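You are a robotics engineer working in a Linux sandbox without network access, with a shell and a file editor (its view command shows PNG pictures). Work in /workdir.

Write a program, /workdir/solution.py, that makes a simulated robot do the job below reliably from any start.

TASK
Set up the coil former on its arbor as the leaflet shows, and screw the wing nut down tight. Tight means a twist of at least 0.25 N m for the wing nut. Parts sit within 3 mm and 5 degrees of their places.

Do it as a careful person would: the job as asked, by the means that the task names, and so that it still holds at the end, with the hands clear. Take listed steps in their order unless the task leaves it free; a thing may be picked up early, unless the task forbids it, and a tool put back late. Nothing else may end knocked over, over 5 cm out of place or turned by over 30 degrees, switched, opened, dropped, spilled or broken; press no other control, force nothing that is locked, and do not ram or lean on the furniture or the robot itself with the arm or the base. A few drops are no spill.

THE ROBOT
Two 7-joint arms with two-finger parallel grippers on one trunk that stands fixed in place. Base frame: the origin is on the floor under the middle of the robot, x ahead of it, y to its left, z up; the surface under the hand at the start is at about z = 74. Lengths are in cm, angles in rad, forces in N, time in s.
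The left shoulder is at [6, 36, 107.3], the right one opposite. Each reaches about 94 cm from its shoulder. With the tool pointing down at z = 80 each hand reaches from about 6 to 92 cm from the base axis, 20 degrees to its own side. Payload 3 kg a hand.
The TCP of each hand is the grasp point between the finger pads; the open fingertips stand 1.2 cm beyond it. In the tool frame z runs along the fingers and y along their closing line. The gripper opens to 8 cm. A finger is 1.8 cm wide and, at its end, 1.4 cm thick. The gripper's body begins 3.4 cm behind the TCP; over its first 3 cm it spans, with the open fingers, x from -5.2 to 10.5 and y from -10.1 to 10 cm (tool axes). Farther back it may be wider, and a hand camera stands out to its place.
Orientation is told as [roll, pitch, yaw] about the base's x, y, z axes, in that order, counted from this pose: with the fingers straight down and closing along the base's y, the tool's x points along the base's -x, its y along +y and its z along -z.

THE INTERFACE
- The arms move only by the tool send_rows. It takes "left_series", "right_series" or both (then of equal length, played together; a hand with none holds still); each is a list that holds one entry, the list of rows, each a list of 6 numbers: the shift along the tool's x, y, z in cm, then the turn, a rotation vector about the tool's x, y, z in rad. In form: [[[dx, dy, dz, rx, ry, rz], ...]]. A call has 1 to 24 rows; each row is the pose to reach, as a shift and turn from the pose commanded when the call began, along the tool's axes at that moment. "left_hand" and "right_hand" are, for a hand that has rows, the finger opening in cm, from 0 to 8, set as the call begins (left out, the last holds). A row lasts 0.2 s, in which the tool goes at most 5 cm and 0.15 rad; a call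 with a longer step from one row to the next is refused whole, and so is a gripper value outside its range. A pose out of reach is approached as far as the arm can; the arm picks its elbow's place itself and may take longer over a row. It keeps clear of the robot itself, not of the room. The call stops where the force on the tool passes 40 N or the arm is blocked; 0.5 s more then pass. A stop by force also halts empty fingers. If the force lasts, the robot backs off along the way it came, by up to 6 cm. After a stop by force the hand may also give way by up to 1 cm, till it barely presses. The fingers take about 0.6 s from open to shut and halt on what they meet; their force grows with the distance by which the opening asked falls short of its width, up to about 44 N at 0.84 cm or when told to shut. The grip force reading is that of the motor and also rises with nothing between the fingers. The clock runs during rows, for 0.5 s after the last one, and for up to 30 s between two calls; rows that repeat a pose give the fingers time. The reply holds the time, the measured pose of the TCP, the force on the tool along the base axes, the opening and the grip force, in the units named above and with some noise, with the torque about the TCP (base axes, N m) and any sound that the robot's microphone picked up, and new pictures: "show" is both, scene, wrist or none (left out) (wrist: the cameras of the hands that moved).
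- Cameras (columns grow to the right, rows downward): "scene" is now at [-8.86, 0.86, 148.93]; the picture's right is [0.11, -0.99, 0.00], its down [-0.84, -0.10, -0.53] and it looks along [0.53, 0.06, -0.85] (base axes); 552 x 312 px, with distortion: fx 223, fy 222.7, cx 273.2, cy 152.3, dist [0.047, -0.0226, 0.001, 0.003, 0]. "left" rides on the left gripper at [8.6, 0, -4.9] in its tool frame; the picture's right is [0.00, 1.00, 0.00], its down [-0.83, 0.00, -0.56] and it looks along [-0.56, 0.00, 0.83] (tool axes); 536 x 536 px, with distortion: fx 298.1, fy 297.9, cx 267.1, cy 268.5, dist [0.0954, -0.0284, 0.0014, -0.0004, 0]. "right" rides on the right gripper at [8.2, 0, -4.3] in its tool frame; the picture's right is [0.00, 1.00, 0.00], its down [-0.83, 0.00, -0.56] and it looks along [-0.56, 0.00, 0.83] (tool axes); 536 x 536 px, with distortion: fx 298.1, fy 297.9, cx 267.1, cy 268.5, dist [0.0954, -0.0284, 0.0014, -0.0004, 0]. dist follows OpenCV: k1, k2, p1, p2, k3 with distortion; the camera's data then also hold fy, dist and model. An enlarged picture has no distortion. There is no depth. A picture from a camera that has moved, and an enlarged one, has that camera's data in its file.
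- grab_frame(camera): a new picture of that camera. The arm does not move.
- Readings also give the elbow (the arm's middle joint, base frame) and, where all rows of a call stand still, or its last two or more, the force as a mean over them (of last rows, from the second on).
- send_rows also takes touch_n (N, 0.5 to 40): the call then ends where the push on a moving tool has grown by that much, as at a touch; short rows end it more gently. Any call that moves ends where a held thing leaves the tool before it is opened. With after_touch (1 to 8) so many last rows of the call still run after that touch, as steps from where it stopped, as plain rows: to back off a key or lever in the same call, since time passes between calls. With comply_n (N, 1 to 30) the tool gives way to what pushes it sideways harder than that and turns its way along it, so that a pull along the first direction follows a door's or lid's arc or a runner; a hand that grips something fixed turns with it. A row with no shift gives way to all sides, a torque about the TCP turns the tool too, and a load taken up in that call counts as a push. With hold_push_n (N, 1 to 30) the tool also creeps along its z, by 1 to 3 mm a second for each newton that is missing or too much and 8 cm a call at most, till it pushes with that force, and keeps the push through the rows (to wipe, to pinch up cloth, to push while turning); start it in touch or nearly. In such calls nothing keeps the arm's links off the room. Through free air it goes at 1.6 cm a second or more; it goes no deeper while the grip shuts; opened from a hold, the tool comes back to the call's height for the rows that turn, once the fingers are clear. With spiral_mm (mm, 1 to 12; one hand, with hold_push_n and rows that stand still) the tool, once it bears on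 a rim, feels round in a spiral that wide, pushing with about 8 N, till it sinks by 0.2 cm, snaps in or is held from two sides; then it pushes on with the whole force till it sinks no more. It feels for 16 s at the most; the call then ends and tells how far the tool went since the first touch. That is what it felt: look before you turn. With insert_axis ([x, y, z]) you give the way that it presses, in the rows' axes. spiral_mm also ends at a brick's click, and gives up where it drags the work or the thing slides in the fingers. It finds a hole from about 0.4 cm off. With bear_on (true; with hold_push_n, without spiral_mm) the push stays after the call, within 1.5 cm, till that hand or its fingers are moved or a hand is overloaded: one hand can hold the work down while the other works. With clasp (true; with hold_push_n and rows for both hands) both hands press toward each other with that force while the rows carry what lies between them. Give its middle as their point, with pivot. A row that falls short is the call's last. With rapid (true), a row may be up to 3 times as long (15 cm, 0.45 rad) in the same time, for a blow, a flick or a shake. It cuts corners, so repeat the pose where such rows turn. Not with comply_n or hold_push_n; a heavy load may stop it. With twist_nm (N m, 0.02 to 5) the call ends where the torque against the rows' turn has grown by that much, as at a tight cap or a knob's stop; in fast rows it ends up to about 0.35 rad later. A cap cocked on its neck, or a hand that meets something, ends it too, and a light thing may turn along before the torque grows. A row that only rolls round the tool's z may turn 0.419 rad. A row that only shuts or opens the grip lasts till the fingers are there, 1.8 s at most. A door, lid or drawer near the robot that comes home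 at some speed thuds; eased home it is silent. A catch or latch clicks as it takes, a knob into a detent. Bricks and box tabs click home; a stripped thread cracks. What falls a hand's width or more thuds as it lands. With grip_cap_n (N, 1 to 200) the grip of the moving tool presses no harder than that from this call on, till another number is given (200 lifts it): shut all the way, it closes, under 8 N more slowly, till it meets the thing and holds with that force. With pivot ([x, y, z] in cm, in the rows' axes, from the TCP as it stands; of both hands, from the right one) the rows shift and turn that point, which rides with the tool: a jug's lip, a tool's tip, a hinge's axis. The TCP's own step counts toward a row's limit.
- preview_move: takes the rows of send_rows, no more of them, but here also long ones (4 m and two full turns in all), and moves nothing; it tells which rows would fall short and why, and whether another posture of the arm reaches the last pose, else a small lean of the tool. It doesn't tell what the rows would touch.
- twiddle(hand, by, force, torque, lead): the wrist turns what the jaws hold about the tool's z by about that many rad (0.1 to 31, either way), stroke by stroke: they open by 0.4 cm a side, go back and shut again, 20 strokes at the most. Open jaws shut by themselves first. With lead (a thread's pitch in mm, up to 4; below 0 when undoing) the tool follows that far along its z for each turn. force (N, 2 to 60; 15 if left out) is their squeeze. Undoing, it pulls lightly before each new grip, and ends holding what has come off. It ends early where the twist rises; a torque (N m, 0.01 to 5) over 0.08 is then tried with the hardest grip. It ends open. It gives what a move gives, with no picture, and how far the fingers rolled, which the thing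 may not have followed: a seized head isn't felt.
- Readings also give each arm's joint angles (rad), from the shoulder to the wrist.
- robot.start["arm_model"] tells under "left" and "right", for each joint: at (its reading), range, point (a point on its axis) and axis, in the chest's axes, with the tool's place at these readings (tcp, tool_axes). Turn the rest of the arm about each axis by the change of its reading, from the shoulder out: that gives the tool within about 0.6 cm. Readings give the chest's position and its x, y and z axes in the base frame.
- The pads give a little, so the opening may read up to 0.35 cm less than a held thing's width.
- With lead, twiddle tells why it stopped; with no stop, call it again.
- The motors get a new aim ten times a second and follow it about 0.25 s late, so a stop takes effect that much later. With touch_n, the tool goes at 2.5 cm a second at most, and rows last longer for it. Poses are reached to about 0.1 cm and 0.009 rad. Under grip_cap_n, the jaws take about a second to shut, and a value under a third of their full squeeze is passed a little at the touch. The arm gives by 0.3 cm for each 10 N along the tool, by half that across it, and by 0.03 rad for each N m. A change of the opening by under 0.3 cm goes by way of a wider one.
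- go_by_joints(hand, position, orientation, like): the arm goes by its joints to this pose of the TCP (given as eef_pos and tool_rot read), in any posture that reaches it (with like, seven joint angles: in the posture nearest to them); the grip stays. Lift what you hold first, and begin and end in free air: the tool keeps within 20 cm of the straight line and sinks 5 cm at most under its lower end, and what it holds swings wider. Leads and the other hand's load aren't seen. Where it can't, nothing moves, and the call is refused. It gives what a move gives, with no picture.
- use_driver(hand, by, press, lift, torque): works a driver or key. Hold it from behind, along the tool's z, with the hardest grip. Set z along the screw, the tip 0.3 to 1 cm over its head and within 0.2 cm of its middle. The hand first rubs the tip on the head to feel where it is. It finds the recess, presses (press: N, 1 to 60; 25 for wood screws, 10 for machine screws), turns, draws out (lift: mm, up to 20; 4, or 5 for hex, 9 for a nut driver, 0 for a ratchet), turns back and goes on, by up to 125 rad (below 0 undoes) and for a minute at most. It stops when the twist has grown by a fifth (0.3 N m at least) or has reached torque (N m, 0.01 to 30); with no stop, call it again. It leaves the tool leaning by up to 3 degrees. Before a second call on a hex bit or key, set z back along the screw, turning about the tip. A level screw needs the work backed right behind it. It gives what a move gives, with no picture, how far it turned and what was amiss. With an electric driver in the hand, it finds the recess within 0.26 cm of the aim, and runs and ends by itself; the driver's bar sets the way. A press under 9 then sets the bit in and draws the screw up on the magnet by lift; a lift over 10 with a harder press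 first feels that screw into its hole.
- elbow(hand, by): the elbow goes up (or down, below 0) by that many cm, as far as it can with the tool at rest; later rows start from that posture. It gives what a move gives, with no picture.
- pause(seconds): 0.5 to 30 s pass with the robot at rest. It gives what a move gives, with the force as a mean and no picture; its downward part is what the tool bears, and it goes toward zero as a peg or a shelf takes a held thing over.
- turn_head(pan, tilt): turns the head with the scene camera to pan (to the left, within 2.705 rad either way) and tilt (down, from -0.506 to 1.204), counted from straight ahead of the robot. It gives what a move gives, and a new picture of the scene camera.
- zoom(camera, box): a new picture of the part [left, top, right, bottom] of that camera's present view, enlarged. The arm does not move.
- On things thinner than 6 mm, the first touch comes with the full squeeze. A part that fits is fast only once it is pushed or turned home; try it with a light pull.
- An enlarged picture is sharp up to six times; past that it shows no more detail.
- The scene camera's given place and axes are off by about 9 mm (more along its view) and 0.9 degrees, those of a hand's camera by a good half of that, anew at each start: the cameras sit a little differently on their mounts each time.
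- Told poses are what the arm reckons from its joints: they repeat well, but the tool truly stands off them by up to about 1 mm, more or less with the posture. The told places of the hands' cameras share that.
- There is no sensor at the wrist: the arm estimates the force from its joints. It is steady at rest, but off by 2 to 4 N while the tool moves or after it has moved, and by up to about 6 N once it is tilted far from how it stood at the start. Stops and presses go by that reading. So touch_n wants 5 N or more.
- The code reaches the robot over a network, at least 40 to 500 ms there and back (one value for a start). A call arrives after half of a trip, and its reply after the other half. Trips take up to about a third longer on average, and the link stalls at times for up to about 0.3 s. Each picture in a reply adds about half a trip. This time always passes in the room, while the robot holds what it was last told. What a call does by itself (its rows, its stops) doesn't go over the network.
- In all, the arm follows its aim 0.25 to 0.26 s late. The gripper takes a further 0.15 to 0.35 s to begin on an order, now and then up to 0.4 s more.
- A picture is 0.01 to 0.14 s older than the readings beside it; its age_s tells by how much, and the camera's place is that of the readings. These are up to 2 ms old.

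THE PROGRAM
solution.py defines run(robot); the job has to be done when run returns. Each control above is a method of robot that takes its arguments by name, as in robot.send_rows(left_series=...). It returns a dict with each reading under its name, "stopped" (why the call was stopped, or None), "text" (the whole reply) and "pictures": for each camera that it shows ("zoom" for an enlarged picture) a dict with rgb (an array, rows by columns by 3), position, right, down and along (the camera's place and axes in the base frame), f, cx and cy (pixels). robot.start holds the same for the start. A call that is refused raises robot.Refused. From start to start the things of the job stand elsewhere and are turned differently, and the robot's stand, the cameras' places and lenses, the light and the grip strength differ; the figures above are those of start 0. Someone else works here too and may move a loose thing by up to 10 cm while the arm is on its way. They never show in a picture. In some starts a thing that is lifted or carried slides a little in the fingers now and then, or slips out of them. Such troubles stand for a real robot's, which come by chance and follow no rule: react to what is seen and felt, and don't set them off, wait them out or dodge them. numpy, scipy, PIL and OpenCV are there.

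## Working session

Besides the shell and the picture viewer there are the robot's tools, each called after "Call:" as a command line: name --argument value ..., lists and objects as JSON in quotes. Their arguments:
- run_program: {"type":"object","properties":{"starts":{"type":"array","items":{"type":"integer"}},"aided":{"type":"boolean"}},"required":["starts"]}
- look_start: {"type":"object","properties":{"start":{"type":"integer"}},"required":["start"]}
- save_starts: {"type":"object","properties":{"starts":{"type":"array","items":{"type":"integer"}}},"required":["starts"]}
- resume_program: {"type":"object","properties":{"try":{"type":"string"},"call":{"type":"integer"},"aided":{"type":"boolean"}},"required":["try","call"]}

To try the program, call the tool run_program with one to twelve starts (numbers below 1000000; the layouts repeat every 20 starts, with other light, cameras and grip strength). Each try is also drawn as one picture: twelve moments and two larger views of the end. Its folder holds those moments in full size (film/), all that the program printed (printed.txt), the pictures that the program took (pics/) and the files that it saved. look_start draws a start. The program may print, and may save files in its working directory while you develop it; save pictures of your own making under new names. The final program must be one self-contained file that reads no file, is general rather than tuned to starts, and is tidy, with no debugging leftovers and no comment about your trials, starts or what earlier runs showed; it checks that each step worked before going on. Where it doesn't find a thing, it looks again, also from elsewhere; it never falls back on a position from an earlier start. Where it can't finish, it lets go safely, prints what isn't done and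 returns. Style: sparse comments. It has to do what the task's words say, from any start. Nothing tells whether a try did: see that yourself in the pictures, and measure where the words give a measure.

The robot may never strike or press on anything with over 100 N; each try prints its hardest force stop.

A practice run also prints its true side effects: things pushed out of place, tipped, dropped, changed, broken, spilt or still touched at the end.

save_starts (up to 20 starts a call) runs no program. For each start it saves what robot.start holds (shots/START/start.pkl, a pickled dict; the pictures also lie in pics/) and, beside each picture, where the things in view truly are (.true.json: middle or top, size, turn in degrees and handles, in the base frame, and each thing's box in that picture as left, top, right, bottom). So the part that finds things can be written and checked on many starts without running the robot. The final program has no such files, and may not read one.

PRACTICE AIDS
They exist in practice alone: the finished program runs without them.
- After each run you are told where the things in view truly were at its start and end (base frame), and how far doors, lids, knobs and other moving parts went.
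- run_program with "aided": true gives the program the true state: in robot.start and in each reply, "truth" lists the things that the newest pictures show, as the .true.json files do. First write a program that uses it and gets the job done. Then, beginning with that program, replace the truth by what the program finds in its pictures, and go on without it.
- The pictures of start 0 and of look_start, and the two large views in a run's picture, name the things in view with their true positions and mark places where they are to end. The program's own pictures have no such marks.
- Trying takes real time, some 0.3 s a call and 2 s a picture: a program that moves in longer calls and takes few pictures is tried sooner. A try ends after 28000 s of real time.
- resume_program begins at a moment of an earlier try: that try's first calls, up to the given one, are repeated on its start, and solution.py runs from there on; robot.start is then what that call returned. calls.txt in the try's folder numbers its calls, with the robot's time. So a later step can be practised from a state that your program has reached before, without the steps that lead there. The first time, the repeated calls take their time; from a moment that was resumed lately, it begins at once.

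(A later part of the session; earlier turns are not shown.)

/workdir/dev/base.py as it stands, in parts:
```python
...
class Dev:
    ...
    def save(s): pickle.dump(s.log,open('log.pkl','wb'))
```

Call:
run_program --starts '[0,1,2,3,4,5,6,7,8,9]' --aided true

```text
start 0: the program ran to its end; ended at 23 s after 13 calls; force stops 0; side effects: none; picture: runs/007_start0/film.png
truly, at the start (base frame, cm): former cheek middle [29.2, 18.9, 75.9], turned -75.0 degrees; large former block middle [27.2, -18.4, 74.8], turned -7.0 degrees; former cheek middle [37.6, 21.5, 75.9], turned -73.0 degrees; small former block middle [28.3, 3.8, 74.8], turned 55.0 degrees; former cheek middle [46.0, 24.2, 75.9], turned -71.0 degrees; clamp collar middle [53.6, 3.3, 74.5], turned 94.0 degrees; wing nut middle [41.3, -17.9, 75.2], turned -123.0 degrees; coil former leaflet middle [67.2, 3.8, 87.3], turned -91.0 degrees; scrap tray middle [48.5, 43.0, 75.2], turned -90.0 degrees; cheek rest middle [37.6, 21.5, 74.8], turned -73.0 degrees; clutch spindle middle [46.0, 57.3, 79.6], turned -90.0 degrees; gear cover middle [46.0, 59.0, 79.8], turned -90.0 degrees; stripped gear middle [46.0, 59.7, 78.6], turned -90.0 degrees; gearbox leaflet middle [68.3, 59.0, 87.3], turned -90.0 degrees
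truly, at the end (base frame, cm): former cheek middle [29.2, 18.9, 75.9], turned -75.0 degrees; large former block middle [27.2, -18.4, 74.8], turned -7.0 degrees; former cheek middle [37.6, 21.5, 75.9], turned -73.0 degrees; small former block middle [28.3, 3.8, 74.8], turned 55.0 degrees; former cheek middle [46.0, 24.2, 75.9], turned -71.0 degrees; clamp collar middle [53.6, 3.3, 74.5], turned 94.0 degrees; wing nut middle [41.3, -17.9, 75.2], turned -123.0 degrees; cheek rest middle [37.6, 21.5, 74.8], turned -73.0 degrees; coil former leaflet middle [67.2, 3.8, 87.3], turned -91.0 degrees
: [10.0, 8.5, 2.5], 'yaw': -90.0, 'tilt': 0, 'foot_top_z': [74.0, 76.5]}, {'name': 'new gear', 'centre': [47.0, 73.5, 77.0], 'size': [3.6, 3.6, 4.8], 'yaw': -90.0, 'tilt': 0, 'foot_top_z': [74.6, 79.4]}, {'name': 'gearbox leaflet', 'centre': [68.3, 59.0, 87.3], 'size': [42.0, 19.3, 26.5], 'yaw': -90.0, 'tilt': 0, 'foot_top_z': [74.0, 100.5]}], 'pictures': {}}
{'stopped': None, 'text': 'every row is in reach', 'every row is in reach': '', 'truth': [{'name': 'former cheek', 'centre': [29.2, 18.9, 75.9], 'size': [11.0, 5.4, 0.5], 'yaw': -75.0, 'tilt': 0, 'foot_top_z': [75.7, 76.2]}, {'name': 'large former block', 'centre': [27.2, -18.4, 74.8], 'size': [8.8, 3.8, 1.6], 'yaw': -7.0, 'tilt': 0, 'foot_top_z': [74.0, 75.6]}, {'name': 'former cheek', 'centre': [37.6, 21.5, 75.9], 'size': [11.0, 5.4, 0.5], 'yaw': -73.0, 'tilt': 0, 'foot_top_z': [75.7, 76.2]}, {'name': 'small former block', 'centre': [28.3, 3.8, 74.8], 'size': [6.6, 2.8, 1.6], 'yaw': 55.0, 'tilt': 0, 'foot_top_z': [74.0, 75.6]}, {'name': 'former cheek', 'centre': [46.0, 24.2, 75.9], 'size': [11.0, 5.4, 0.5], 'yaw': -71.0, 'tilt': 0, 'foot_top_z': [75.7, 76.2]}, {'name': 'clamp collar', 'centre': [53.6, 3.3, 74.5], 'size': [3.8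, 3.8, 1.0], 'yaw': 94.0, 'tilt': 0, 'foot_top_z': [74.0, 75.0]}, {'name': 'wing nut', 'centre': [41.3, -17.9, 75.2], 'size': [5.0, 2.0, 2.4], 'yaw': -123.0, 'tilt': 0, 'foot_top_z': [74.0, 76.4]}, {'name': 'gear cover', 'centre': [46.0, 59.0, 79.8], 'size': [9.6, 5.4, 0.8], 'yaw': -90.0, 'tilt': 0, 'foot_top_z': [79.4, 80.2]}, {'name': 'clutch spindle', 'centre': [46.0, 57.3, 79.6], 'size': [2.7, 2.7, 5.9], 'yaw': -90.0, 'tilt': 0, 'foot_top_z': [76.7, 82.6]}, {'name': 'coil former leaflet', 'centre': [67.2, 3.8, 87.3], 'size': [42.0, 19.3, 26.5], 'yaw': -91.0, 'tilt': 0, 'foot_top_z': [74.0, 100.5]}, {'name': 'stripped gear', 'centre': [46.0, 59.7, 78.6], 'size': [3.6, 3.6, 4.8], 'yaw': -90.0, 'tilt': 0, 'foot_top_z': [76.2, 81.0]}, {'name': 'cheek rest', 'centre': [37.6, 21.5, 74.8], 'size': [9.6, 25.0, 1.7], 'yaw': -73.0, 'tilt': 0, 'foot_top_z': [74.0, 75.7]}, {'name': 'scrap tray', 'centre': [48.5, 43.0, 75.2], 'size': [10.0, 8.5, 2.5], 'yaw': -90.0, 'tilt': 0, 'foot_top_z': [74.0, 76.5]}, {'name': 'new gear', 'centre': [47.0, 73.5, 77.0], 'size': [3.6, 3.6, 4.8], 'yaw': -90.0, 'tilt': 0, 'foot_top_z': [74.6, 79.4]}, {'name': 'gearbox leaflet', 'centre': [68.3, 59.0, 87.3], 'size': [42.0, 19.3, 26.5], 'yaw': -90.0, 'tilt': 0, 'foot_top_z': [74.0, 100.5]}], 'pictures': {}}

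start 1: the program ran to its end; ended at 24 s after 11 calls; force stops 0; side effects: none; picture: runs/007_start1/film.png
truly, at the start (base frame, cm): former cheek middle [43.9, 28.0, 75.9], turned -84.0 degrees; large former block middle [57.4, -7.9, 74.8], turned 113.0 degrees; former cheek middle [52.6, 29.1, 75.9], turned -82.0 degrees; small former block middle [43.2, 7.4, 74.8], turned 4.0 degrees; former cheek middle [61.3, 30.3, 75.9], turned -80.0 degrees; clamp collar middle [52.5, 3.5, 74.5], turned -82.0 degrees; wing nut middle [47.3, -5.3, 75.2], turned -150.0 degrees; coil former leaflet middle [78.3, 12.1, 87.3], turned -88.0 degrees; cheek rest middle [52.6, 29.1, 74.8], turned -82.0 degrees; scrap tray middle [58.5, 53.0, 75.2], turned -90.0 degrees; clutch spindle middle [56.0, 67.3, 79.6], turned -90.0 degrees; gear cover middle [56.0, 69.0, 79.8], turned -90.0 degrees
truly, at the end (base frame, cm): former cheek middle [43.9, 28.0, 75.9], turned -84.0 degrees; large former block middle [57.4, -7.9, 74.8], turned 113.0 degrees; former cheek middle [52.6, 29.1, 75.9], turned -82.0 degrees; small former block middle [43.2, 7.4, 74.8], turned 4.0 degrees; former cheek middle [61.3, 30.3, 75.9], turned -80.0 degrees; clamp collar middle [52.5, 3.5, 74.5], turned -82.0 degrees; wing nut middle [47.3, -5.3, 75.2], turned -150.0 degrees; coil former leaflet middle [78.3, 12.1, 87.3], turned -88.0 degrees; cheek rest middle [52.6, 29.1, 74.8], turned -82.0 degrees

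start 2: the program ran to its end; ended at 23 s after 11 calls; force stops 0; side effects: none; picture: runs/007_start2/film.png
truly, at the start (base frame, cm): former cheek middle [34.8, 9.8, 75.9], turned -94.0 degrees; large former block middle [50.6, -36.2, 74.8], turned -138.0 degrees; former cheek middle [43.6, 9.4, 75.9], turned -92.0 degrees; small former block middle [42.0, -17.3, 74.8], turned 46.0 degrees; former cheek middle [52.4, 9.1, 75.9], turned -90.0 degrees; clamp collar middle [38.5, -5.6, 74.5], turned -14.0 degrees; wing nut middle [47.2, 0.6, 75.2], turned 170.0 degrees; coil former leaflet middle [73.5, -8.3, 87.3], turned -92.0 degrees; gearbox leaflet middle [73.4, 44.0, 87.3], turned -90.0 degrees; clutch spindle middle [51.0, 42.3, 79.6], turned -90.0 degrees; gear cover middle [51.0, 44.0, 79.8], turned -90.0 degrees; stripped gear middle [51.0, 44.7, 78.6], turned -90.0 degrees; scrap tray middle [53.5, 28.0, 75.2], turned -90.0 degrees
truly, at the end (base frame, cm): former cheek middle [34.8, 9.8, 75.9], turned -94.0 degrees; large former block middle [50.6, -36.2, 74.8], turned -138.0 degrees; former cheek middle [43.6, 9.4, 75.9], turned -92.0 degrees; small former block middle [42.0, -17.3, 74.8], turned 46.0 degrees; former cheek middle [52.4, 9.1, 75.9], turned -90.0 degrees; clamp collar middle [38.5, -5.6, 74.5], turned -14.0 degrees; wing nut middle [47.2, 0.6, 75.2], turned 170.0 degrees; coil former leaflet middle [73.5, -8.3, 87.3], turned -92.0 degrees; cheek rest middle [43.6, 9.4, 74.8], turned -92.0 degrees; scrap tray middle [53.5, 28.0, 75.2], turned -90.0 degrees

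start 3: the program ran to its end; ended at 22 s after 13 calls; force stops 0; side effects: none; picture: runs/007_start3/film.png
truly, at the start (base frame, cm): former cheek middle [33.7, 24.5, 75.9], turned -78.0 degrees; large former block middle [46.9, -11.8, 74.8], turned -77.0 degrees; former cheek middle [42.3, 26.7, 75.9], turned -76.0 degrees; small former block middle [27.4, 9.9, 74.8], turned 114.0 degrees; former cheek middle [50.8, 28.8, 75.9], turned -74.0 degrees; clamp collar middle [41.0, -1.9, 74.5], turned 91.0 degrees; wing nut middle [35.2, -6.0, 75.2], turned -91.0 degrees; coil former leaflet middle [67.5, 9.3, 87.3], turned -91.0 degrees; clutch spindle middle [46.0, 62.3, 79.6], turned -90.0 degrees; scrap tray middle [48.5, 48.0, 75.2], turned -90.0 degrees; gear cover middle [46.0, 64.0, 79.8], turned -90.0 degrees; stripped gear middle [46.0, 64.7, 78.6], turned -90.0 degrees; cheek rest middle [42.3, 26.7, 74.8], turned -76.0 degrees; gearbox leaflet middle [68.3, 64.0, 87.3], turned -90.0 degrees; new gear middle [47.0, 78.5, 77.0], turned -90.0 degrees; gear block middle [47.0, 78.5, 74.9], turned -90.0 degrees
truly, at the end (base frame, cm): former cheek middle [33.7, 24.5, 75.9], turned -78.0 degrees; large former block middle [46.9, -11.8, 74.8], turned -77.0 degrees; former cheek middle [42.3, 26.7, 75.9], turned -76.0 degrees; small former block middle [27.4, 9.9, 74.8], turned 114.0 degrees; former cheek middle [50.8, 28.8, 75.9], turned -74.0 degrees; clamp collar middle [41.0, -1.9, 74.5], turned 91.0 degrees; wing nut middle [35.2, -6.0, 75.2], turned -91.0 degrees; coil former leaflet middle [67.5, 9.3, 87.3], turned -91.0 degrees; cheek rest middle [42.3, 26.7, 74.8], turned -76.0 degrees
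9.6, 5.4, 0.8], 'yaw': -90.0, 'tilt': 0, 'foot_top_z': [79.4, 80.2]}, {'name': 'coil former leaflet', 'centre': [67.5, 9.3, 87.3], 'size': [42.0, 19.3, 26.5], 'yaw': -91.0, 'tilt': 0, 'foot_top_z': [74.0, 100.5]}, {'name': 'stripped gear', 'centre': [46.0, 64.7, 78.6], 'size': [3.6, 3.6, 4.8], 'yaw': -90.0, 'tilt': 0, 'foot_top_z': [76.2, 81.0]}, {'name': 'scrap tray', 'centre': [48.5, 48.0, 75.2], 'size': [10.0, 8.5, 2.5], 'yaw': -90.0, 'tilt': 0, 'foot_top_z': [74.0, 76.5]}, {'name': 'cheek rest', 'centre': [42.3, 26.7, 74.8], 'size': [9.6, 25.0, 1.7], 'yaw': -76.0, 'tilt': 0, 'foot_top_z': [74.0, 75.7]}], 'pictures': {}}
{'stopped': None, 'text': 'every row is in reach', 'every row is in reach': '', 'truth': [{'name': 'former cheek', 'centre': [33.7, 24.5, 75.9], 'size': [11.0, 5.4, 0.5], 'yaw': -78.0, 'tilt': 0, 'foot_top_z': [75.7, 76.2]}, {'name': 'large former block', 'centre': [46.9, -11.8, 74.8], 'size': [8.8, 3.8, 1.6], 'yaw': -77.0, 'tilt': 0, 'foot_top_z': [74.0, 75.6]}, {'name': 'former cheek', 'centre': [42.3, 26.7, 75.9], 'size': [11.0, 5.4, 0.5], 'yaw': -76.0, 'tilt': 0, 'foot_top_z': [75.7, 76.2]}, {'name': 'small former block', 'centre': [27.4, 9.9, 74.8], 'size': [6.6, 2.8, 1.6], 'yaw': 114.0, 'tilt': 0, 'foot_top_z': [74.0, 75.6]}, {'name': 'former cheek', 'centre': [50.8, 28.8, 75.9], 'size': [11.0, 5.4, 0.5], 'yaw': -74.0, 'tilt': 0, 'foot_top_z': [75.7, 76.2]}, {'name': 'clamp collar', 'centre': [41.0, -1.9, 74.5], 'size': [3.8, 3.8, 1.0], 'yaw': 91.0, 'tilt': 0, 'foot_top_z': [74.0, 75.0]}, {'name': 'wing nut', 'centre': [35.2, -6.0, 75.2], 'size': [5.0, 2.0, 2.4], 'yaw': -91.0, 'tilt': 0, 'foot_top_z': [74.0, 76.4]}, {'name': 'clutch spindle', 'centre': [46.0, 62.3, 79.6], 'size': [2.7, 2.7, 5.9], 'yaw': -90.0, 'tilt': 0, 'foot_top_z': [76.7, 82.6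]}, {'name': 'gear cover', 'centre': [46.0, 64.0, 79.8], 'size': [9.6, 5.4, 0.8], 'yaw': -90.0, 'tilt': 0, 'foot_top_z': [79.4, 80.2]}, {'name': 'coil former leaflet', 'centre': [67.5, 9.3, 87.3], 'size': [42.0, 19.3, 26.5], 'yaw': -91.0, 'tilt': 0, 'foot_top_z': [74.0, 100.5]}, {'name': 'stripped gear', 'centre': [46.0, 64.7, 78.6], 'size': [3.6, 3.6, 4.8], 'yaw': -90.0, 'tilt': 0, 'foot_top_z': [76.2, 81.0]}, {'name': 'scrap tray', 'centre': [48.5, 48.0, 75.2], 'size': [10.0, 8.5, 2.5], 'yaw': -90.0, 'tilt': 0, 'foot_top_z': [74.0, 76.5]}, {'name': 'cheek rest', 'centre': [42.3, 26.7, 74.8], 'size': [9.6, 25.0, 1.7], 'yaw': -76.0, 'tilt': 0, 'foot_top_z': [74.0, 75.7]}], 'pictures': {}}

start 4: the program ran to its end; ended at 21 s after 11 calls; force stops 0; side effects: none; picture: runs/007_start4/film.png
truly, at the start (base frame, cm): former cheek middle [28.1, 26.5, 75.9], turned -108.0 degrees; large former block middle [38.0, -6.2, 74.8], turned -156.0 degrees; former cheek middle [36.5, 24.0, 75.9], turned -106.0 degrees; small former block middle [29.9, 3.5, 74.8], turned -16.0 degrees; former cheek middle [45.0, 21.6, 75.9], turned -104.0 degrees; clamp collar middle [32.4, 10.7, 74.5], turned -151.0 degrees; wing nut middle [26.6, -19.7, 75.2], turned 64.0 degrees; clutch spindle middle [46.0, 57.3, 79.6], turned -90.0 degrees; gear cover middle [46.0, 59.0, 79.8], turned -90.0 degrees; scrap tray middle [48.5, 43.0, 75.2], turned -90.0 degrees; stripped gear middle [46.0, 59.7, 78.6], turned -90.0 degrees; gearbox leaflet middle [68.4, 59.0, 87.3], turned -90.0 degrees; coil former leaflet middle [68.7, 1.5, 87.3], turned -91.0 degrees; cheek rest middle [36.5, 24.0, 74.8], turned -106.0 degrees; new gear middle [47.0, 73.5, 77.0], turned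 -90.0 degrees; gear block middle [47.0, 73.5, 74.9], turned -90.0 degrees
truly, at the end (base frame, cm): former cheek middle [28.1, 26.5, 75.9], turned -108.0 degrees; large former block middle [38.0, -6.2, 74.8], turned -156.0 degrees; former cheek middle [36.5, 24.0, 75.9], turned -106.0 degrees; small former block middle [29.9, 3.5, 74.8], turned -16.0 degrees; former cheek middle [45.0, 21.6, 75.9], turned -104.0 degrees; clamp collar middle [32.4, 10.7, 74.5], turned -151.0 degrees; wing nut middle [26.6, -19.7, 75.2], turned 64.0 degrees; coil former leaflet middle [68.7, 1.5, 87.3], turned -91.0 degrees; cheek rest middle [36.5, 24.0, 74.8], turned -106.0 degrees

start 5: the program ran to its end; ended at 23 s after 11 calls; force stops 0; side effects: none; picture: runs/007_start5/film.png
truly, at the start (base frame, cm): former cheek middle [38.4, 17.7, 75.9], turned -118.0 degrees; large former block middle [35.3, -4.2, 74.8], turned 113.0 degrees; former cheek middle [46.3, 13.8, 75.9], turned -116.0 degrees; small former block middle [44.3, -9.2, 74.8], turned -143.0 degrees; former cheek middle [54.1, 9.8, 75.9], turned -114.0 degrees; clamp collar middle [42.2, -18.2, 74.5], turned 112.0 degrees; wing nut middle [55.8, -20.7, 75.2], turned 62.0 degrees; scrap tray middle [53.5, 33.0, 75.2], turned -90.0 degrees; cheek rest middle [46.3, 13.8, 74.8], turned -116.0 degrees; clutch spindle middle [51.0, 47.3, 79.6], turned -90.0 degrees; coil former leaflet middle [72.6, -3.9, 87.3], turned -92.0 degrees; gear cover middle [51.0, 49.0, 79.8], turned -90.0 degrees; gearbox leaflet middle [73.4, 49.0, 87.3], turned -90.0 degrees
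truly, at the end (base frame, cm): former cheek middle [38.4, 17.7, 75.9], turned -118.0 degrees; large former block middle [35.3, -4.2, 74.8], turned 113.0 degrees; former cheek middle [46.3, 13.8, 75.9], turned -116.0 degrees; small former block middle [44.3, -9.2, 74.8], turned -143.0 degrees; former cheek middle [54.1, 9.8, 75.9], turned -114.0 degrees; clamp collar middle [42.2, -18.2, 74.5], turned 112.0 degrees; wing nut middle [55.8, -20.7, 75.2], turned 62.0 degrees; coil former leaflet middle [72.6, -3.9, 87.3], turned -92.0 degrees; cheek rest middle [46.3, 13.8, 74.8], turned -116.0 degrees

start 6: the program ran to its end; ended at 24 s after 11 calls; force stops 0; side effects: none; picture: runs/007_start6/film.png
truly, at the start (base frame, cm): former cheek middle [38.9, 25.7, 75.9], turned -96.0 degrees; large former block middle [43.5, 13.0, 74.8], turned -74.0 degrees; former cheek middle [47.7, 25.1, 75.9], turned -94.0 degrees; small former block middle [43.8, -2.3, 74.8], turned 115.0 degrees; former cheek middle [56.5, 24.5, 75.9], turned -92.0 degrees; clamp collar middle [36.4, 7.4, 74.5], turned 64.0 degrees; wing nut middle [33.9, -6.4, 75.2], turned -46.0 degrees; scrap tray middle [53.5, 48.0, 75.2], turned -90.0 degrees; coil former leaflet middle [72.4, 10.3, 87.3], turned -91.0 degrees; clutch spindle middle [51.0, 62.3, 79.6], turned -90.0 degrees; gear cover middle [51.0, 64.0, 79.8], turned -90.0 degrees; stripped gear middle [51.0, 64.7, 78.6], turned -90.0 degrees; cheek rest middle [47.7, 25.1, 74.8], turned -94.0 degrees; gearbox leaflet middle [73.3, 64.0, 87.3], turned -90.0 degrees
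truly, at the end (base frame, cm): former cheek middle [38.9, 25.7, 75.9], turned -96.0 degrees; large former block middle [43.5, 13.0, 74.8], turned -74.0 degrees; former cheek middle [47.7, 25.1, 75.9], turned -94.0 degrees; small former block middle [43.8, -2.3, 74.8], turned 115.0 degrees; former cheek middle [56.5, 24.5, 75.9], turned -92.0 degrees; clamp collar middle [36.4, 7.4, 74.5], turned 64.0 degrees; wing nut middle [33.9, -6.4, 75.2], turned -46.0 degrees; coil former leaflet middle [72.4, 10.3, 87.3], turned -91.0 degrees; cheek rest middle [47.7, 25.1, 74.8], turned -94.0 degrees

start 7: the program ran to its end; ended at 23 s after 11 calls; force stops 0; side effects: none; picture: runs/007_start7/film.png
truly, at the start (base frame, cm): former cheek middle [32.8, 16.8, 75.9], turned -92.0 degrees; large former block middle [46.2, -23.9, 74.8], turned 178.0 degrees; former cheek middle [41.6, 16.8, 75.9], turned -90.0 degrees; small former block middle [46.8, -15.7, 74.8], turned -29.0 degrees; former cheek middle [50.4, 16.8, 75.9], turned -88.0 degrees; clamp collar middle [57.8, -13.5, 74.5], turned 40.0 degrees; wing nut middle [37.2, -15.8, 75.2], turned -125.0 degrees; scrap tray middle [53.5, 38.0, 75.2], turned -90.0 degrees; clutch spindle middle [51.0, 52.3, 79.6], turned -90.0 degrees; cheek rest middle [41.6, 16.8, 74.8], turned -90.0 degrees; gear cover middle [51.0, 54.0, 79.8], turned -90.0 degrees; stripped gear middle [51.0, 54.7, 78.6], turned -90.0 degrees; coil former leaflet middle [72.4, 0.5, 87.3], turned -89.0 degrees; gearbox leaflet middle [73.4, 54.0, 87.3], turned -90.0 degrees
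truly, at the end (base frame, cm): former cheek middle [32.8, 16.8, 75.9], turned -92.0 degrees; large former block middle [46.2, -23.9, 74.8], turned 178.0 degrees; former cheek middle [41.6, 16.8, 75.9], turned -90.0 degrees; small former block middle [46.8, -15.7, 74.8], turned -29.0 degrees; former cheek middle [50.4, 16.8, 75.9], turned -88.0 degrees; clamp collar middle [57.8, -13.5, 74.5], turned 40.0 degrees; wing nut middle [37.2, -15.8, 75.2], turned -125.0 degrees; coil former leaflet middle [72.4, 0.5, 87.3], turned -89.0 degrees; cheek rest middle [41.6, 16.8, 74.8], turned -90.0 degrees

start 8: the program ran to its end; ended at 25 s after 11 calls; force stops 0; side effects: none; picture: runs/007_start8/film.png
truly, at the start (base frame, cm): former cheek middle [34.8, 23.1, 75.9], turned -72.0 degrees; large former block middle [36.8, 2.6, 74.8], turned 155.0 degrees; former cheek middle [43.1, 26.1, 75.9], turned -70.0 degrees; small former block middle [46.1, -8.5, 74.8], turned 54.0 degrees; former cheek middle [51.4, 29.0, 75.9], turned -68.0 degrees; clamp collar middle [57.6, 5.9, 74.5], turned 96.0 degrees; wing nut middle [36.7, 11.6, 75.2], turned -162.0 degrees; coil former leaflet middle [72.9, 10.6, 87.3], turned -87.0 degrees; clutch spindle middle [51.0, 62.3, 79.6], turned -90.0 degrees; gear cover middle [51.0, 64.0, 79.8], turned -90.0 degrees; scrap tray middle [53.5, 48.0, 75.2], turned -90.0 degrees; stripped gear middle [51.0, 64.7, 78.6], turned -90.0 degrees; cheek rest middle [43.1, 26.1, 74.8], turned -70.0 degrees
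truly, at the end (base frame, cm): former cheek middle [34.8, 23.1, 75.9], turned -72.0 degrees; large former block middle [36.8, 2.6, 74.8], turned 155.0 degrees; former cheek middle [43.1, 26.1, 75.9], turned -70.0 degrees; small former block middle [46.1, -8.5, 74.8], turned 54.0 degrees; former cheek middle [51.4, 29.0, 75.9], turned -68.0 degrees; clamp collar middle [57.6, 5.9, 74.5], turned 96.0 degrees; wing nut middle [36.7, 11.6, 75.2], turned -162.0 degrees; coil former leaflet middle [72.9, 10.6, 87.3], turned -87.0 degrees; cheek rest middle [43.1, 26.1, 74.8], turned -70.0 degrees

start 9: the program ran to its end; ended at 21 s after 11 calls; force stops 0; side effects: none; picture: runs/007_start9/film.png
truly, at the start (base frame, cm): former cheek middle [29.1, 16.0, 75.9], turned -106.0 degrees; large former block middle [36.2, -6.1, 74.8], turned -70.0 degrees; former cheek middle [37.7, 13.8, 75.9], turned -104.0 degrees; small former block middle [46.2, -26.2, 74.8], turned 109.0 degrees; former cheek middle [46.2, 11.6, 75.9], turned -102.0 degrees; clamp collar middle [33.3, -22.9, 74.5], turned -76.0 degrees; wing nut middle [54.0, -2.4, 75.2], turned 55.0 degrees; coil former leaflet middle [68.1, -2.7, 87.3], turned -90.0 degrees; scrap tray middle [48.5, 33.0, 75.2], turned -90.0 degrees; clutch spindle middle [46.0, 47.3, 79.6], turned -90.0 degrees; gear cover middle [46.0, 49.0, 79.8], turned -90.0 degrees; cheek rest middle [37.7, 13.8, 74.8], turned -104.0 degrees; gearbox leaflet middle [68.4, 49.0, 87.3], turned -90.0 degrees; stripped gear middle [46.0, 49.7, 78.6], turned -90.0 degrees
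truly, at the end (base frame, cm): former cheek middle [29.1, 16.0, 75.9], turned -106.0 degrees; large former block middle [36.2, -6.1, 74.8], turned -70.0 degrees; former cheek middle [37.7, 13.8, 75.9], turned -104.0 degrees; small former block middle [46.2, -26.2, 74.8], turned 109.0 degrees; former cheek middle [46.2, 11.6, 75.9], turned -102.0 degrees; clamp collar middle [33.3, -22.9, 74.5], turned -76.0 degrees; wing nut middle [54.0, -2.4, 75.2], turned 55.0 degrees; coil former leaflet middle [68.1, -2.7, 87.3], turned -90.0 degrees; cheek rest middle [37.7, 13.8, 74.8], turned -104.0 degrees
```

Call:
run_program --starts '[10,11,12,13,14,15,16,17,18,19]' --aided true

```text
start 10: the program ran to its end; ended at 25 s after 11 calls; force stops 0; side effects: none; picture: runs/008_start10/film.png
truly, at the start (base frame, cm): former cheek middle [56.8, 17.1, 75.9], turned -72.0 degrees; large former block middle [60.2, 5.4, 74.8], turned 167.0 degrees; former cheek middle [65.1, 20.1, 75.9], turned -70.0 degrees; small former block middle [59.5, -19.4, 74.8], turned -39.0 degrees; former cheek middle [73.4, 23.0, 75.9], turned -68.0 degrees; clamp collar middle [73.9, -12.7, 74.5], turned 1.0 degrees; wing nut middle [68.8, -22.0, 75.2], turned 67.0 degrees; cheek rest middle [65.1, 20.1, 74.8], turned -70.0 degrees; scrap tray middle [73.5, 38.0, 75.2], turned -90.0 degrees; coil former leaflet middle [93.8, -2.9, 87.3], turned -89.0 degrees; clutch spindle middle [71.0, 52.3, 79.6], turned -90.0 degrees; gear cover middle [71.0, 54.0, 79.8], turned -90.0 degrees; stripped gear middle [71.0, 54.7, 78.6], turned -90.0 degrees
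truly, at the end (base frame, cm): former cheek middle [56.8, 17.1, 75.9], turned -72.0 degrees; large former block middle [60.2, 5.4, 74.8], turned 167.0 degrees; former cheek middle [65.1, 20.1, 75.9], turned -70.0 degrees; small former block middle [59.5, -19.4, 74.8], turned -39.0 degrees; former cheek middle [73.4, 23.0, 75.9], turned -68.0 degrees; clamp collar middle [73.9, -12.7, 74.5], turned 1.0 degrees; wing nut middle [68.8, -22.0, 75.2], turned 67.0 degrees; cheek rest middle [65.1, 20.1, 74.8], turned -70.0 degrees; coil former leaflet middle [93.8, -2.9, 87.3], turned -89.0 degrees

start 11: the program ran to its end; ended at 23 s after 11 calls; force stops 0; side effects: none; picture: runs/008_start11/film.png
truly, at the start (base frame, cm): former cheek middle [38.0, 14.1, 75.9], turned -89.0 degrees; large former block middle [44.1, -23.9, 74.8], turned 169.0 degrees; former cheek middle [46.8, 14.5, 75.9], turned -87.0 degrees; small former block middle [58.1, -22.1, 74.8], turned -145.0 degrees; former cheek middle [55.6, 14.9, 75.9], turned -85.0 degrees; clamp collar middle [46.1, 1.0, 74.5], turned 11.0 degrees; wing nut middle [48.3, -11.5, 75.2], turned 23.0 degrees; coil former leaflet middle [78.9, 0.6, 87.3], turned -91.0 degrees; cheek rest middle [46.8, 14.5, 74.8], turned -87.0 degrees; scrap tray middle [58.5, 38.0, 75.2], turned -90.0 degrees; clutch spindle middle [56.0, 52.3, 79.6], turned -90.0 degrees
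truly, at the end (base frame, cm): former cheek middle [38.0, 14.1, 75.9], turned -89.0 degrees; large former block middle [44.1, -23.9, 74.8], turned 169.0 degrees; former cheek middle [46.8, 14.5, 75.9], turned -87.0 degrees; small former block middle [58.1, -22.1, 74.8], turned -145.0 degrees; former cheek middle [55.6, 14.9, 75.9], turned -85.0 degrees; clamp collar middle [46.1, 1.0, 74.5], turned 11.0 degrees; wing nut middle [48.3, -11.5, 75.2], turned 23.0 degrees; cheek rest middle [46.8, 14.5, 74.8], turned -87.0 degrees; coil former leaflet middle [78.9, 0.6, 87.3], turned -91.0 degrees; scrap tray middle [58.5, 38.0, 75.2], turned -90.0 degrees

start 12: the program ran to its end; ended at 23 s after 11 calls; force stops 0; side effects: none; picture: runs/008_start12/film.png
truly, at the start (base frame, cm): former cheek middle [40.9, 15.2, 75.9], turned -80.0 degrees; large former block middle [38.7, -6.7, 74.8], turned 72.0 degrees; former cheek middle [49.5, 17.0, 75.9], turned -78.0 degrees; small former block middle [55.1, -8.2, 74.8], turned -103.0 degrees; former cheek middle [58.1, 18.8, 75.9], turned -76.0 degrees; clamp collar middle [46.7, -5.9, 74.5], turned 132.0 degrees; wing nut middle [36.6, -17.5, 75.2], turned -102.0 degrees; scrap tray middle [58.5, 43.0, 75.2], turned -90.0 degrees; clutch spindle middle [56.0, 57.3, 79.6], turned -90.0 degrees; gear cover middle [56.0, 59.0, 79.8], turned -90.0 degrees; stripped gear middle [56.0, 59.7, 78.6], turned -90.0 degrees; cheek rest middle [49.5, 17.0, 74.8], turned -78.0 degrees; gearbox leaflet middle [78.3, 59.0, 87.3], turned -90.0 degrees; new gear middle [57.0, 73.5, 77.0], turned -90.0 degrees; coil former leaflet middle [77.7, 9.3, 87.3], turned -91.0 degrees; gear block middle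 [57.0, 73.5, 74.9], turned -90.0 degrees
truly, at the end (base frame, cm): former cheek middle [40.9, 15.2, 75.9], turned -80.0 degrees; large former block middle [38.7, -6.7, 74.8], turned 72.0 degrees; former cheek middle [49.5, 17.0, 75.9], turned -78.0 degrees; small former block middle [55.1, -8.2, 74.8], turned -103.0 degrees; former cheek middle [58.1, 18.8, 75.9], turned -76.0 degrees; clamp collar middle [46.7, -5.9, 74.5], turned 132.0 degrees; wing nut middle [36.6, -17.5, 75.2], turned -102.0 degrees; cheek rest middle [49.5, 17.0, 74.8], turned -78.0 degrees; coil former leaflet middle [77.7, 9.3, 87.3], turned -91.0 degrees; scrap tray middle [58.5, 43.0, 75.2], turned -90.0 degrees

start 13: the program ran to its end; ended at 24 s after 11 calls; force stops 0; side effects: none; picture: runs/008_start13/film.png
truly, at the start (base frame, cm): former cheek middle [54.3, 21.6, 75.9], turned -110.0 degrees; large former block middle [75.9, -19.8, 74.8], turned -116.0 degrees; former cheek middle [62.6, 18.9, 75.9], turned -108.0 degrees; small former block middle [57.4, -5.5, 74.8], turned -134.0 degrees; former cheek middle [71.0, 16.1, 75.9], turned -106.0 degrees; clamp collar middle [60.3, -13.8, 74.5], turned 106.0 degrees; wing nut middle [64.3, -25.1, 75.2], turned -22.0 degrees; clutch spindle middle [71.0, 52.3, 79.6], turned -90.0 degrees; gear cover middle [71.0, 54.0, 79.8], turned -90.0 degrees; stripped gear middle [71.0, 54.7, 78.6], turned -90.0 degrees; scrap tray middle [73.5, 38.0, 75.2], turned -90.0 degrees; cheek rest middle [62.6, 18.9, 74.8], turned -108.0 degrees
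truly, at the end (base frame, cm): former cheek middle [54.3, 21.6, 75.9], turned -110.0 degrees; large former block middle [75.9, -19.8, 74.8], turned -116.0 degrees; former cheek middle [62.6, 18.9, 75.9], turned -108.0 degrees; small former block middle [57.4, -5.5, 74.8], turned -134.0 degrees; former cheek middle [71.0, 16.1, 75.9], turned -106.0 degrees; clamp collar middle [60.3, -13.8, 74.5], turned 106.0 degrees; wing nut middle [64.3, -25.1, 75.2], turned -22.0 degrees; cheek rest middle [62.6, 18.9, 74.8], turned -108.0 degrees; coil former leaflet middle [92.5, 1.0, 87.3], turned -89.0 degrees

start 14: the program ran to its end; ended at 23 s after 11 calls; force stops 0; side effects: none; picture: runs/008_start14/film.png
truly, at the start (base frame, cm): former cheek middle [35.6, 14.1, 75.9], turned -66.0 degrees; large former block middle [33.9, -4.1, 74.8], turned 144.0 degrees; former cheek middle [43.5, 17.9, 75.9], turned -64.0 degrees; small former block middle [42.1, -17.7, 74.8], turned 9.0 degrees; former cheek middle [51.5, 21.7, 75.9], turned -62.0 degrees; clamp collar middle [54.0, -0.8, 74.5], turned 50.0 degrees; wing nut middle [51.6, -10.7, 75.2], turned 90.0 degrees; coil former leaflet middle [68.4, -1.0, 87.3], turned -90.0 degrees; scrap tray middle [48.5, 38.0, 75.2], turned -90.0 degrees; clutch spindle middle [46.0, 52.3, 79.6], turned -90.0 degrees; cheek rest middle [43.5, 17.9, 74.8], turned -64.0 degrees; gear cover middle [46.0, 54.0, 79.8], turned -90.0 degrees; stripped gear middle [46.0, 54.7, 78.6], turned -90.0 degrees; gearbox leaflet middle [68.4, 54.0, 87.3], turned -90.0 degrees
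truly, at the end (base frame, cm): former cheek middle [35.6, 14.1, 75.9], turned -66.0 degrees; large former block middle [33.9, -4.1, 74.8], turned 144.0 degrees; former cheek middle [43.5, 17.9, 75.9], turned -64.0 degrees; small former block middle [42.1, -17.7, 74.8], turned 9.0 degrees; former cheek middle [51.5, 21.7, 75.9], turned -62.0 degrees; clamp collar middle [54.0, -0.8, 74.5], turned 50.0 degrees; wing nut middle [51.6, -10.7, 75.2], turned 90.0 degrees; cheek rest middle [43.5, 17.9, 74.8], turned -64.0 degrees; coil former leaflet middle [68.4, -1.0, 87.3], turned -90.0 degrees; scrap tray middle [48.5, 38.0, 75.2], turned -90.0 degrees

start 15: the program ran to its end; ended at 24 s after 11 calls; force stops 0; side effects: none; picture: runs/008_start15/film.png
truly, at the start (base frame, cm): former cheek middle [33.7, 32.7, 75.9], turned -83.0 degrees; large former block middle [45.1, -9.5, 74.8], turned 160.0 degrees; former cheek middle [42.4, 34.1, 75.9], turned -81.0 degrees; small former block middle [33.2, 21.0, 74.8], turned -169.0 degrees; former cheek middle [51.1, 35.4, 75.9], turned -79.0 degrees; clamp collar middle [42.7, 21.7, 74.5], turned -85.0 degrees; wing nut middle [34.4, 0.8, 75.2], turned 120.0 degrees; cheek rest middle [42.4, 34.1, 74.8], turned -81.0 degrees; coil former leaflet middle [71.4, 11.4, 87.3], turned -91.0 degrees; scrap tray middle [53.5, 53.0, 75.2], turned -90.0 degrees; clutch spindle middle [51.0, 67.3, 79.6], turned -90.0 degrees; gear cover middle [51.0, 69.0, 79.8], turned -90.0 degrees
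truly, at the end (base frame, cm): former cheek middle [33.7, 32.7, 75.9], turned -83.0 degrees; large former block middle [45.1, -9.5, 74.8], turned 160.0 degrees; former cheek middle [42.4, 34.1, 75.9], turned -81.0 degrees; small former block middle [33.2, 21.0, 74.8], turned -169.0 degrees; former cheek middle [51.1, 35.4, 75.9], turned -79.0 degrees; clamp collar middle [42.7, 21.7, 74.5], turned -85.0 degrees; wing nut middle [34.4, 0.8, 75.2], turned 120.0 degrees; coil former leaflet middle [71.4, 11.4, 87.3], turned -91.0 degrees; cheek rest middle [42.4, 34.1, 74.8], turned -81.0 degrees

start 16: the program ran to its end; ended at 23 s after 11 calls; force stops 0; side effects: none; picture: runs/008_start16/film.png
truly, at the start (base frame, cm): former cheek middle [34.4, 18.9, 75.9], turned -95.0 degrees; large former block middle [47.1, -20.7, 74.8], turned 60.0 degrees; former cheek middle [43.2, 18.4, 75.9], turned -93.0 degrees; small former block middle [58.9, -1.6, 74.8], turned 91.0 degrees; former cheek middle [52.0, 17.9, 75.9], turned -91.0 degrees; clamp collar middle [39.8, -5.0, 74.5], turned 104.0 degrees; wing nut middle [37.3, -21.1, 75.2], turned -178.0 degrees; coil former leaflet middle [72.1, -3.0, 87.3], turned -91.0 degrees; cheek rest middle [43.2, 18.4, 74.8], turned -93.0 degrees; scrap tray middle [53.5, 38.0, 75.2], turned -90.0 degrees; clutch spindle middle [51.0, 52.3, 79.6], turned -90.0 degrees; gear cover middle [51.0, 54.0, 79.8], turned -90.0 degrees
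truly, at the end (base frame, cm): former cheek middle [34.4, 18.9, 75.9], turned -95.0 degrees; large former block middle [47.1, -20.7, 74.8], turned 60.0 degrees; former cheek middle [43.2, 18.4, 75.9], turned -93.0 degrees; small former block middle [58.9, -1.6, 74.8], turned 91.0 degrees; former cheek middle [52.0, 17.9, 75.9], turned -91.0 degrees; clamp collar middle [39.8, -5.0, 74.5], turned 104.0 degrees; wing nut middle [37.3, -21.1, 75.2], turned -178.0 degrees; coil former leaflet middle [72.1, -3.0, 87.3], turned -91.0 degrees; cheek rest middle [43.2, 18.4, 74.8], turned -93.0 degrees

start 17: the program ran to its end; ended at 22 s after 11 calls; force stops 0; side effects: none; picture: runs/008_start17/film.png
truly, at the start (base frame, cm): former cheek middle [43.1, 19.7, 75.9], turned -90.0 degrees; large former block middle [41.0, -11.2, 74.8], turned -149.0 degrees; former cheek middle [51.9, 20.1, 75.9], turned -88.0 degrees; small former block middle [47.0, -23.4, 74.8], turned -82.0 degrees; former cheek middle [60.7, 20.4, 75.9], turned -86.0 degrees; clamp collar middle [43.7, 5.6, 74.5], turned 87.0 degrees; wing nut middle [60.2, 9.8, 75.2], turned 63.0 degrees; clutch spindle middle [56.0, 52.3, 79.6], turned -90.0 degrees; gear cover middle [56.0, 54.0, 79.8], turned -90.0 degrees; stripped gear middle [56.0, 54.7, 78.6], turned -90.0 degrees; scrap tray middle [58.5, 38.0, 75.2], turned -90.0 degrees; gearbox leaflet middle [78.4, 54.0, 87.3], turned -90.0 degrees; cheek rest middle [51.9, 20.1, 74.8], turned -88.0 degrees; new gear middle [57.0, 68.5, 77.0], turned -90.0 degrees; gear block middle [57.0, 68.5, 74.9], turned -90.0 degrees
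truly, at the end (base frame, cm): former cheek middle [43.1, 19.7, 75.9], turned -90.0 degrees; large former block middle [41.0, -11.2, 74.8], turned -149.0 degrees; former cheek middle [51.9, 20.1, 75.9], turned -88.0 degrees; small former block middle [47.0, -23.4, 74.8], turned -82.0 degrees; former cheek middle [60.7, 20.4, 75.9], turned -86.0 degrees; clamp collar middle [43.7, 5.6, 74.5], turned 87.0 degrees; wing nut middle [60.2, 9.8, 75.2], turned 63.0 degrees; cheek rest middle [51.9, 20.1, 74.8], turned -88.0 degrees; coil former leaflet middle [79.2, 2.0, 87.3], turned -91.0 degrees; scrap tray middle [58.5, 38.0, 75.2], turned -90.0 degrees

start 18: the program ran to its end; ended at 23 s after 11 calls; force stops 0; side effects: none; picture: runs/008_start18/film.png
truly, at the start (base frame, cm): former cheek middle [62.7, 17.2, 75.9], turned -132.0 degrees; large former block middle [52.5, 8.8, 74.8], turned -45.0 degrees; former cheek middle [69.4, 11.5, 75.9], turned -130.0 degrees; small former block middle [39.0, -4.5, 74.8], turned 116.0 degrees; former cheek middle [76.2, 5.9, 75.9], turned -128.0 degrees; clamp collar middle [60.1, -14.6, 74.5], turned 53.0 degrees; wing nut middle [47.5, -12.2, 75.2], turned 110.0 degrees; coil former leaflet middle [79.2, -15.6, 87.3], turned -134.0 degrees; cheek rest middle [69.4, 11.5, 74.8], turned -130.0 degrees
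truly, at the end (base frame, cm): former cheek middle [62.7, 17.2, 75.9], turned -132.0 degrees; large former block middle [52.5, 8.8, 74.8], turned -45.0 degrees; former cheek middle [69.4, 11.5, 75.9], turned -130.0 degrees; small former block middle [39.0, -4.5, 74.8], turned 116.0 degrees; former cheek middle [76.2, 5.9, 75.9], turned -128.0 degrees; clamp collar middle [60.1, -14.6, 74.5], turned 53.0 degrees; wing nut middle [47.5, -12.2, 75.2], turned 110.0 degrees; cheek rest middle [69.4, 11.5, 74.8], turned -130.0 degrees; coil former leaflet middle [79.2, -15.6, 87.3], turned -134.0 degrees

start 19: the program ran to its end; ended at 26 s after 11 calls; force stops 0; side effects: none; picture: runs/008_start19/film.png
truly, at the start (base frame, cm): former cheek middle [34.0, 15.3, 75.9], turned -80.0 degrees; large former block middle [34.2, -8.3, 74.8], turned 40.0 degrees; former cheek middle [42.6, 17.2, 75.9], turned -78.0 degrees; small former block middle [37.2, -21.6, 74.8], turned -88.0 degrees; former cheek middle [51.2, 19.0, 75.9], turned -76.0 degrees; clamp collar middle [54.5, 5.1, 74.5], turned -113.0 degrees; wing nut middle [54.7, -9.6, 75.2], turned 88.0 degrees; coil former leaflet middle [68.4, -1.0, 87.3], turned -90.0 degrees; gearbox leaflet middle [68.4, 54.0, 87.3], turned -90.0 degrees; scrap tray middle [48.5, 38.0, 75.2], turned -90.0 degrees; clutch spindle middle [46.0, 52.3, 79.6], turned -90.0 degrees; gear cover middle [46.0, 54.0, 79.8], turned -90.0 degrees; stripped gear middle [46.0, 54.7, 78.6], turned -90.0 degrees; cheek rest middle [42.6, 17.2, 74.8], turned -78.0 degrees
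truly, at the end (base frame, cm): former cheek middle [34.0, 15.3, 75.9], turned -80.0 degrees; large former block middle [34.2, -8.3, 74.8], turned 40.0 degrees; former cheek middle [42.6, 17.2, 75.9], turned -78.0 degrees; small former block middle [37.2, -21.6, 74.8], turned -88.0 degrees; former cheek middle [51.2, 19.0, 75.9], turned -76.0 degrees; clamp collar middle [54.5, 5.1, 74.5], turned -113.0 degrees; wing nut middle [54.7, -9.6, 75.2], turned 88.0 degrees; coil former leaflet middle [68.4, -1.0, 87.3], turned -90.0 degrees; cheek rest middle [42.6, 17.2, 74.8], turned -78.0 degrees; scrap tray middle [48.5, 38.0, 75.2], turned -90.0 degrees
```

```bash
cd /workdir; python3 - <<'E'
from PIL import Image, ImageDraw
import glob,os
W=Image.new('RGB',(400*5,300*4))
for s in range(20):
    f=glob.glob(f'runs/00[78]_start{s}/leaf.png')
    if f:
        i=Image.open(f[0]); W.paste(i.crop((76,6,476,306)),(400*(s%5),300*(s//5)))
W.save('pics/t1.png')
W=Image.new('RGB',(400*5,400*4))
for s in range(20):
    f=glob.glob(f'runs/00[78]_start{s}/over{"RL"[s%2]}.png')
    i=Image.open(f[0]); W.paste(i.resize((400,400)),(400*(s%5),400*(s//5)))
W.save('pics/t.png')
E
```

```text
(no output)
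```

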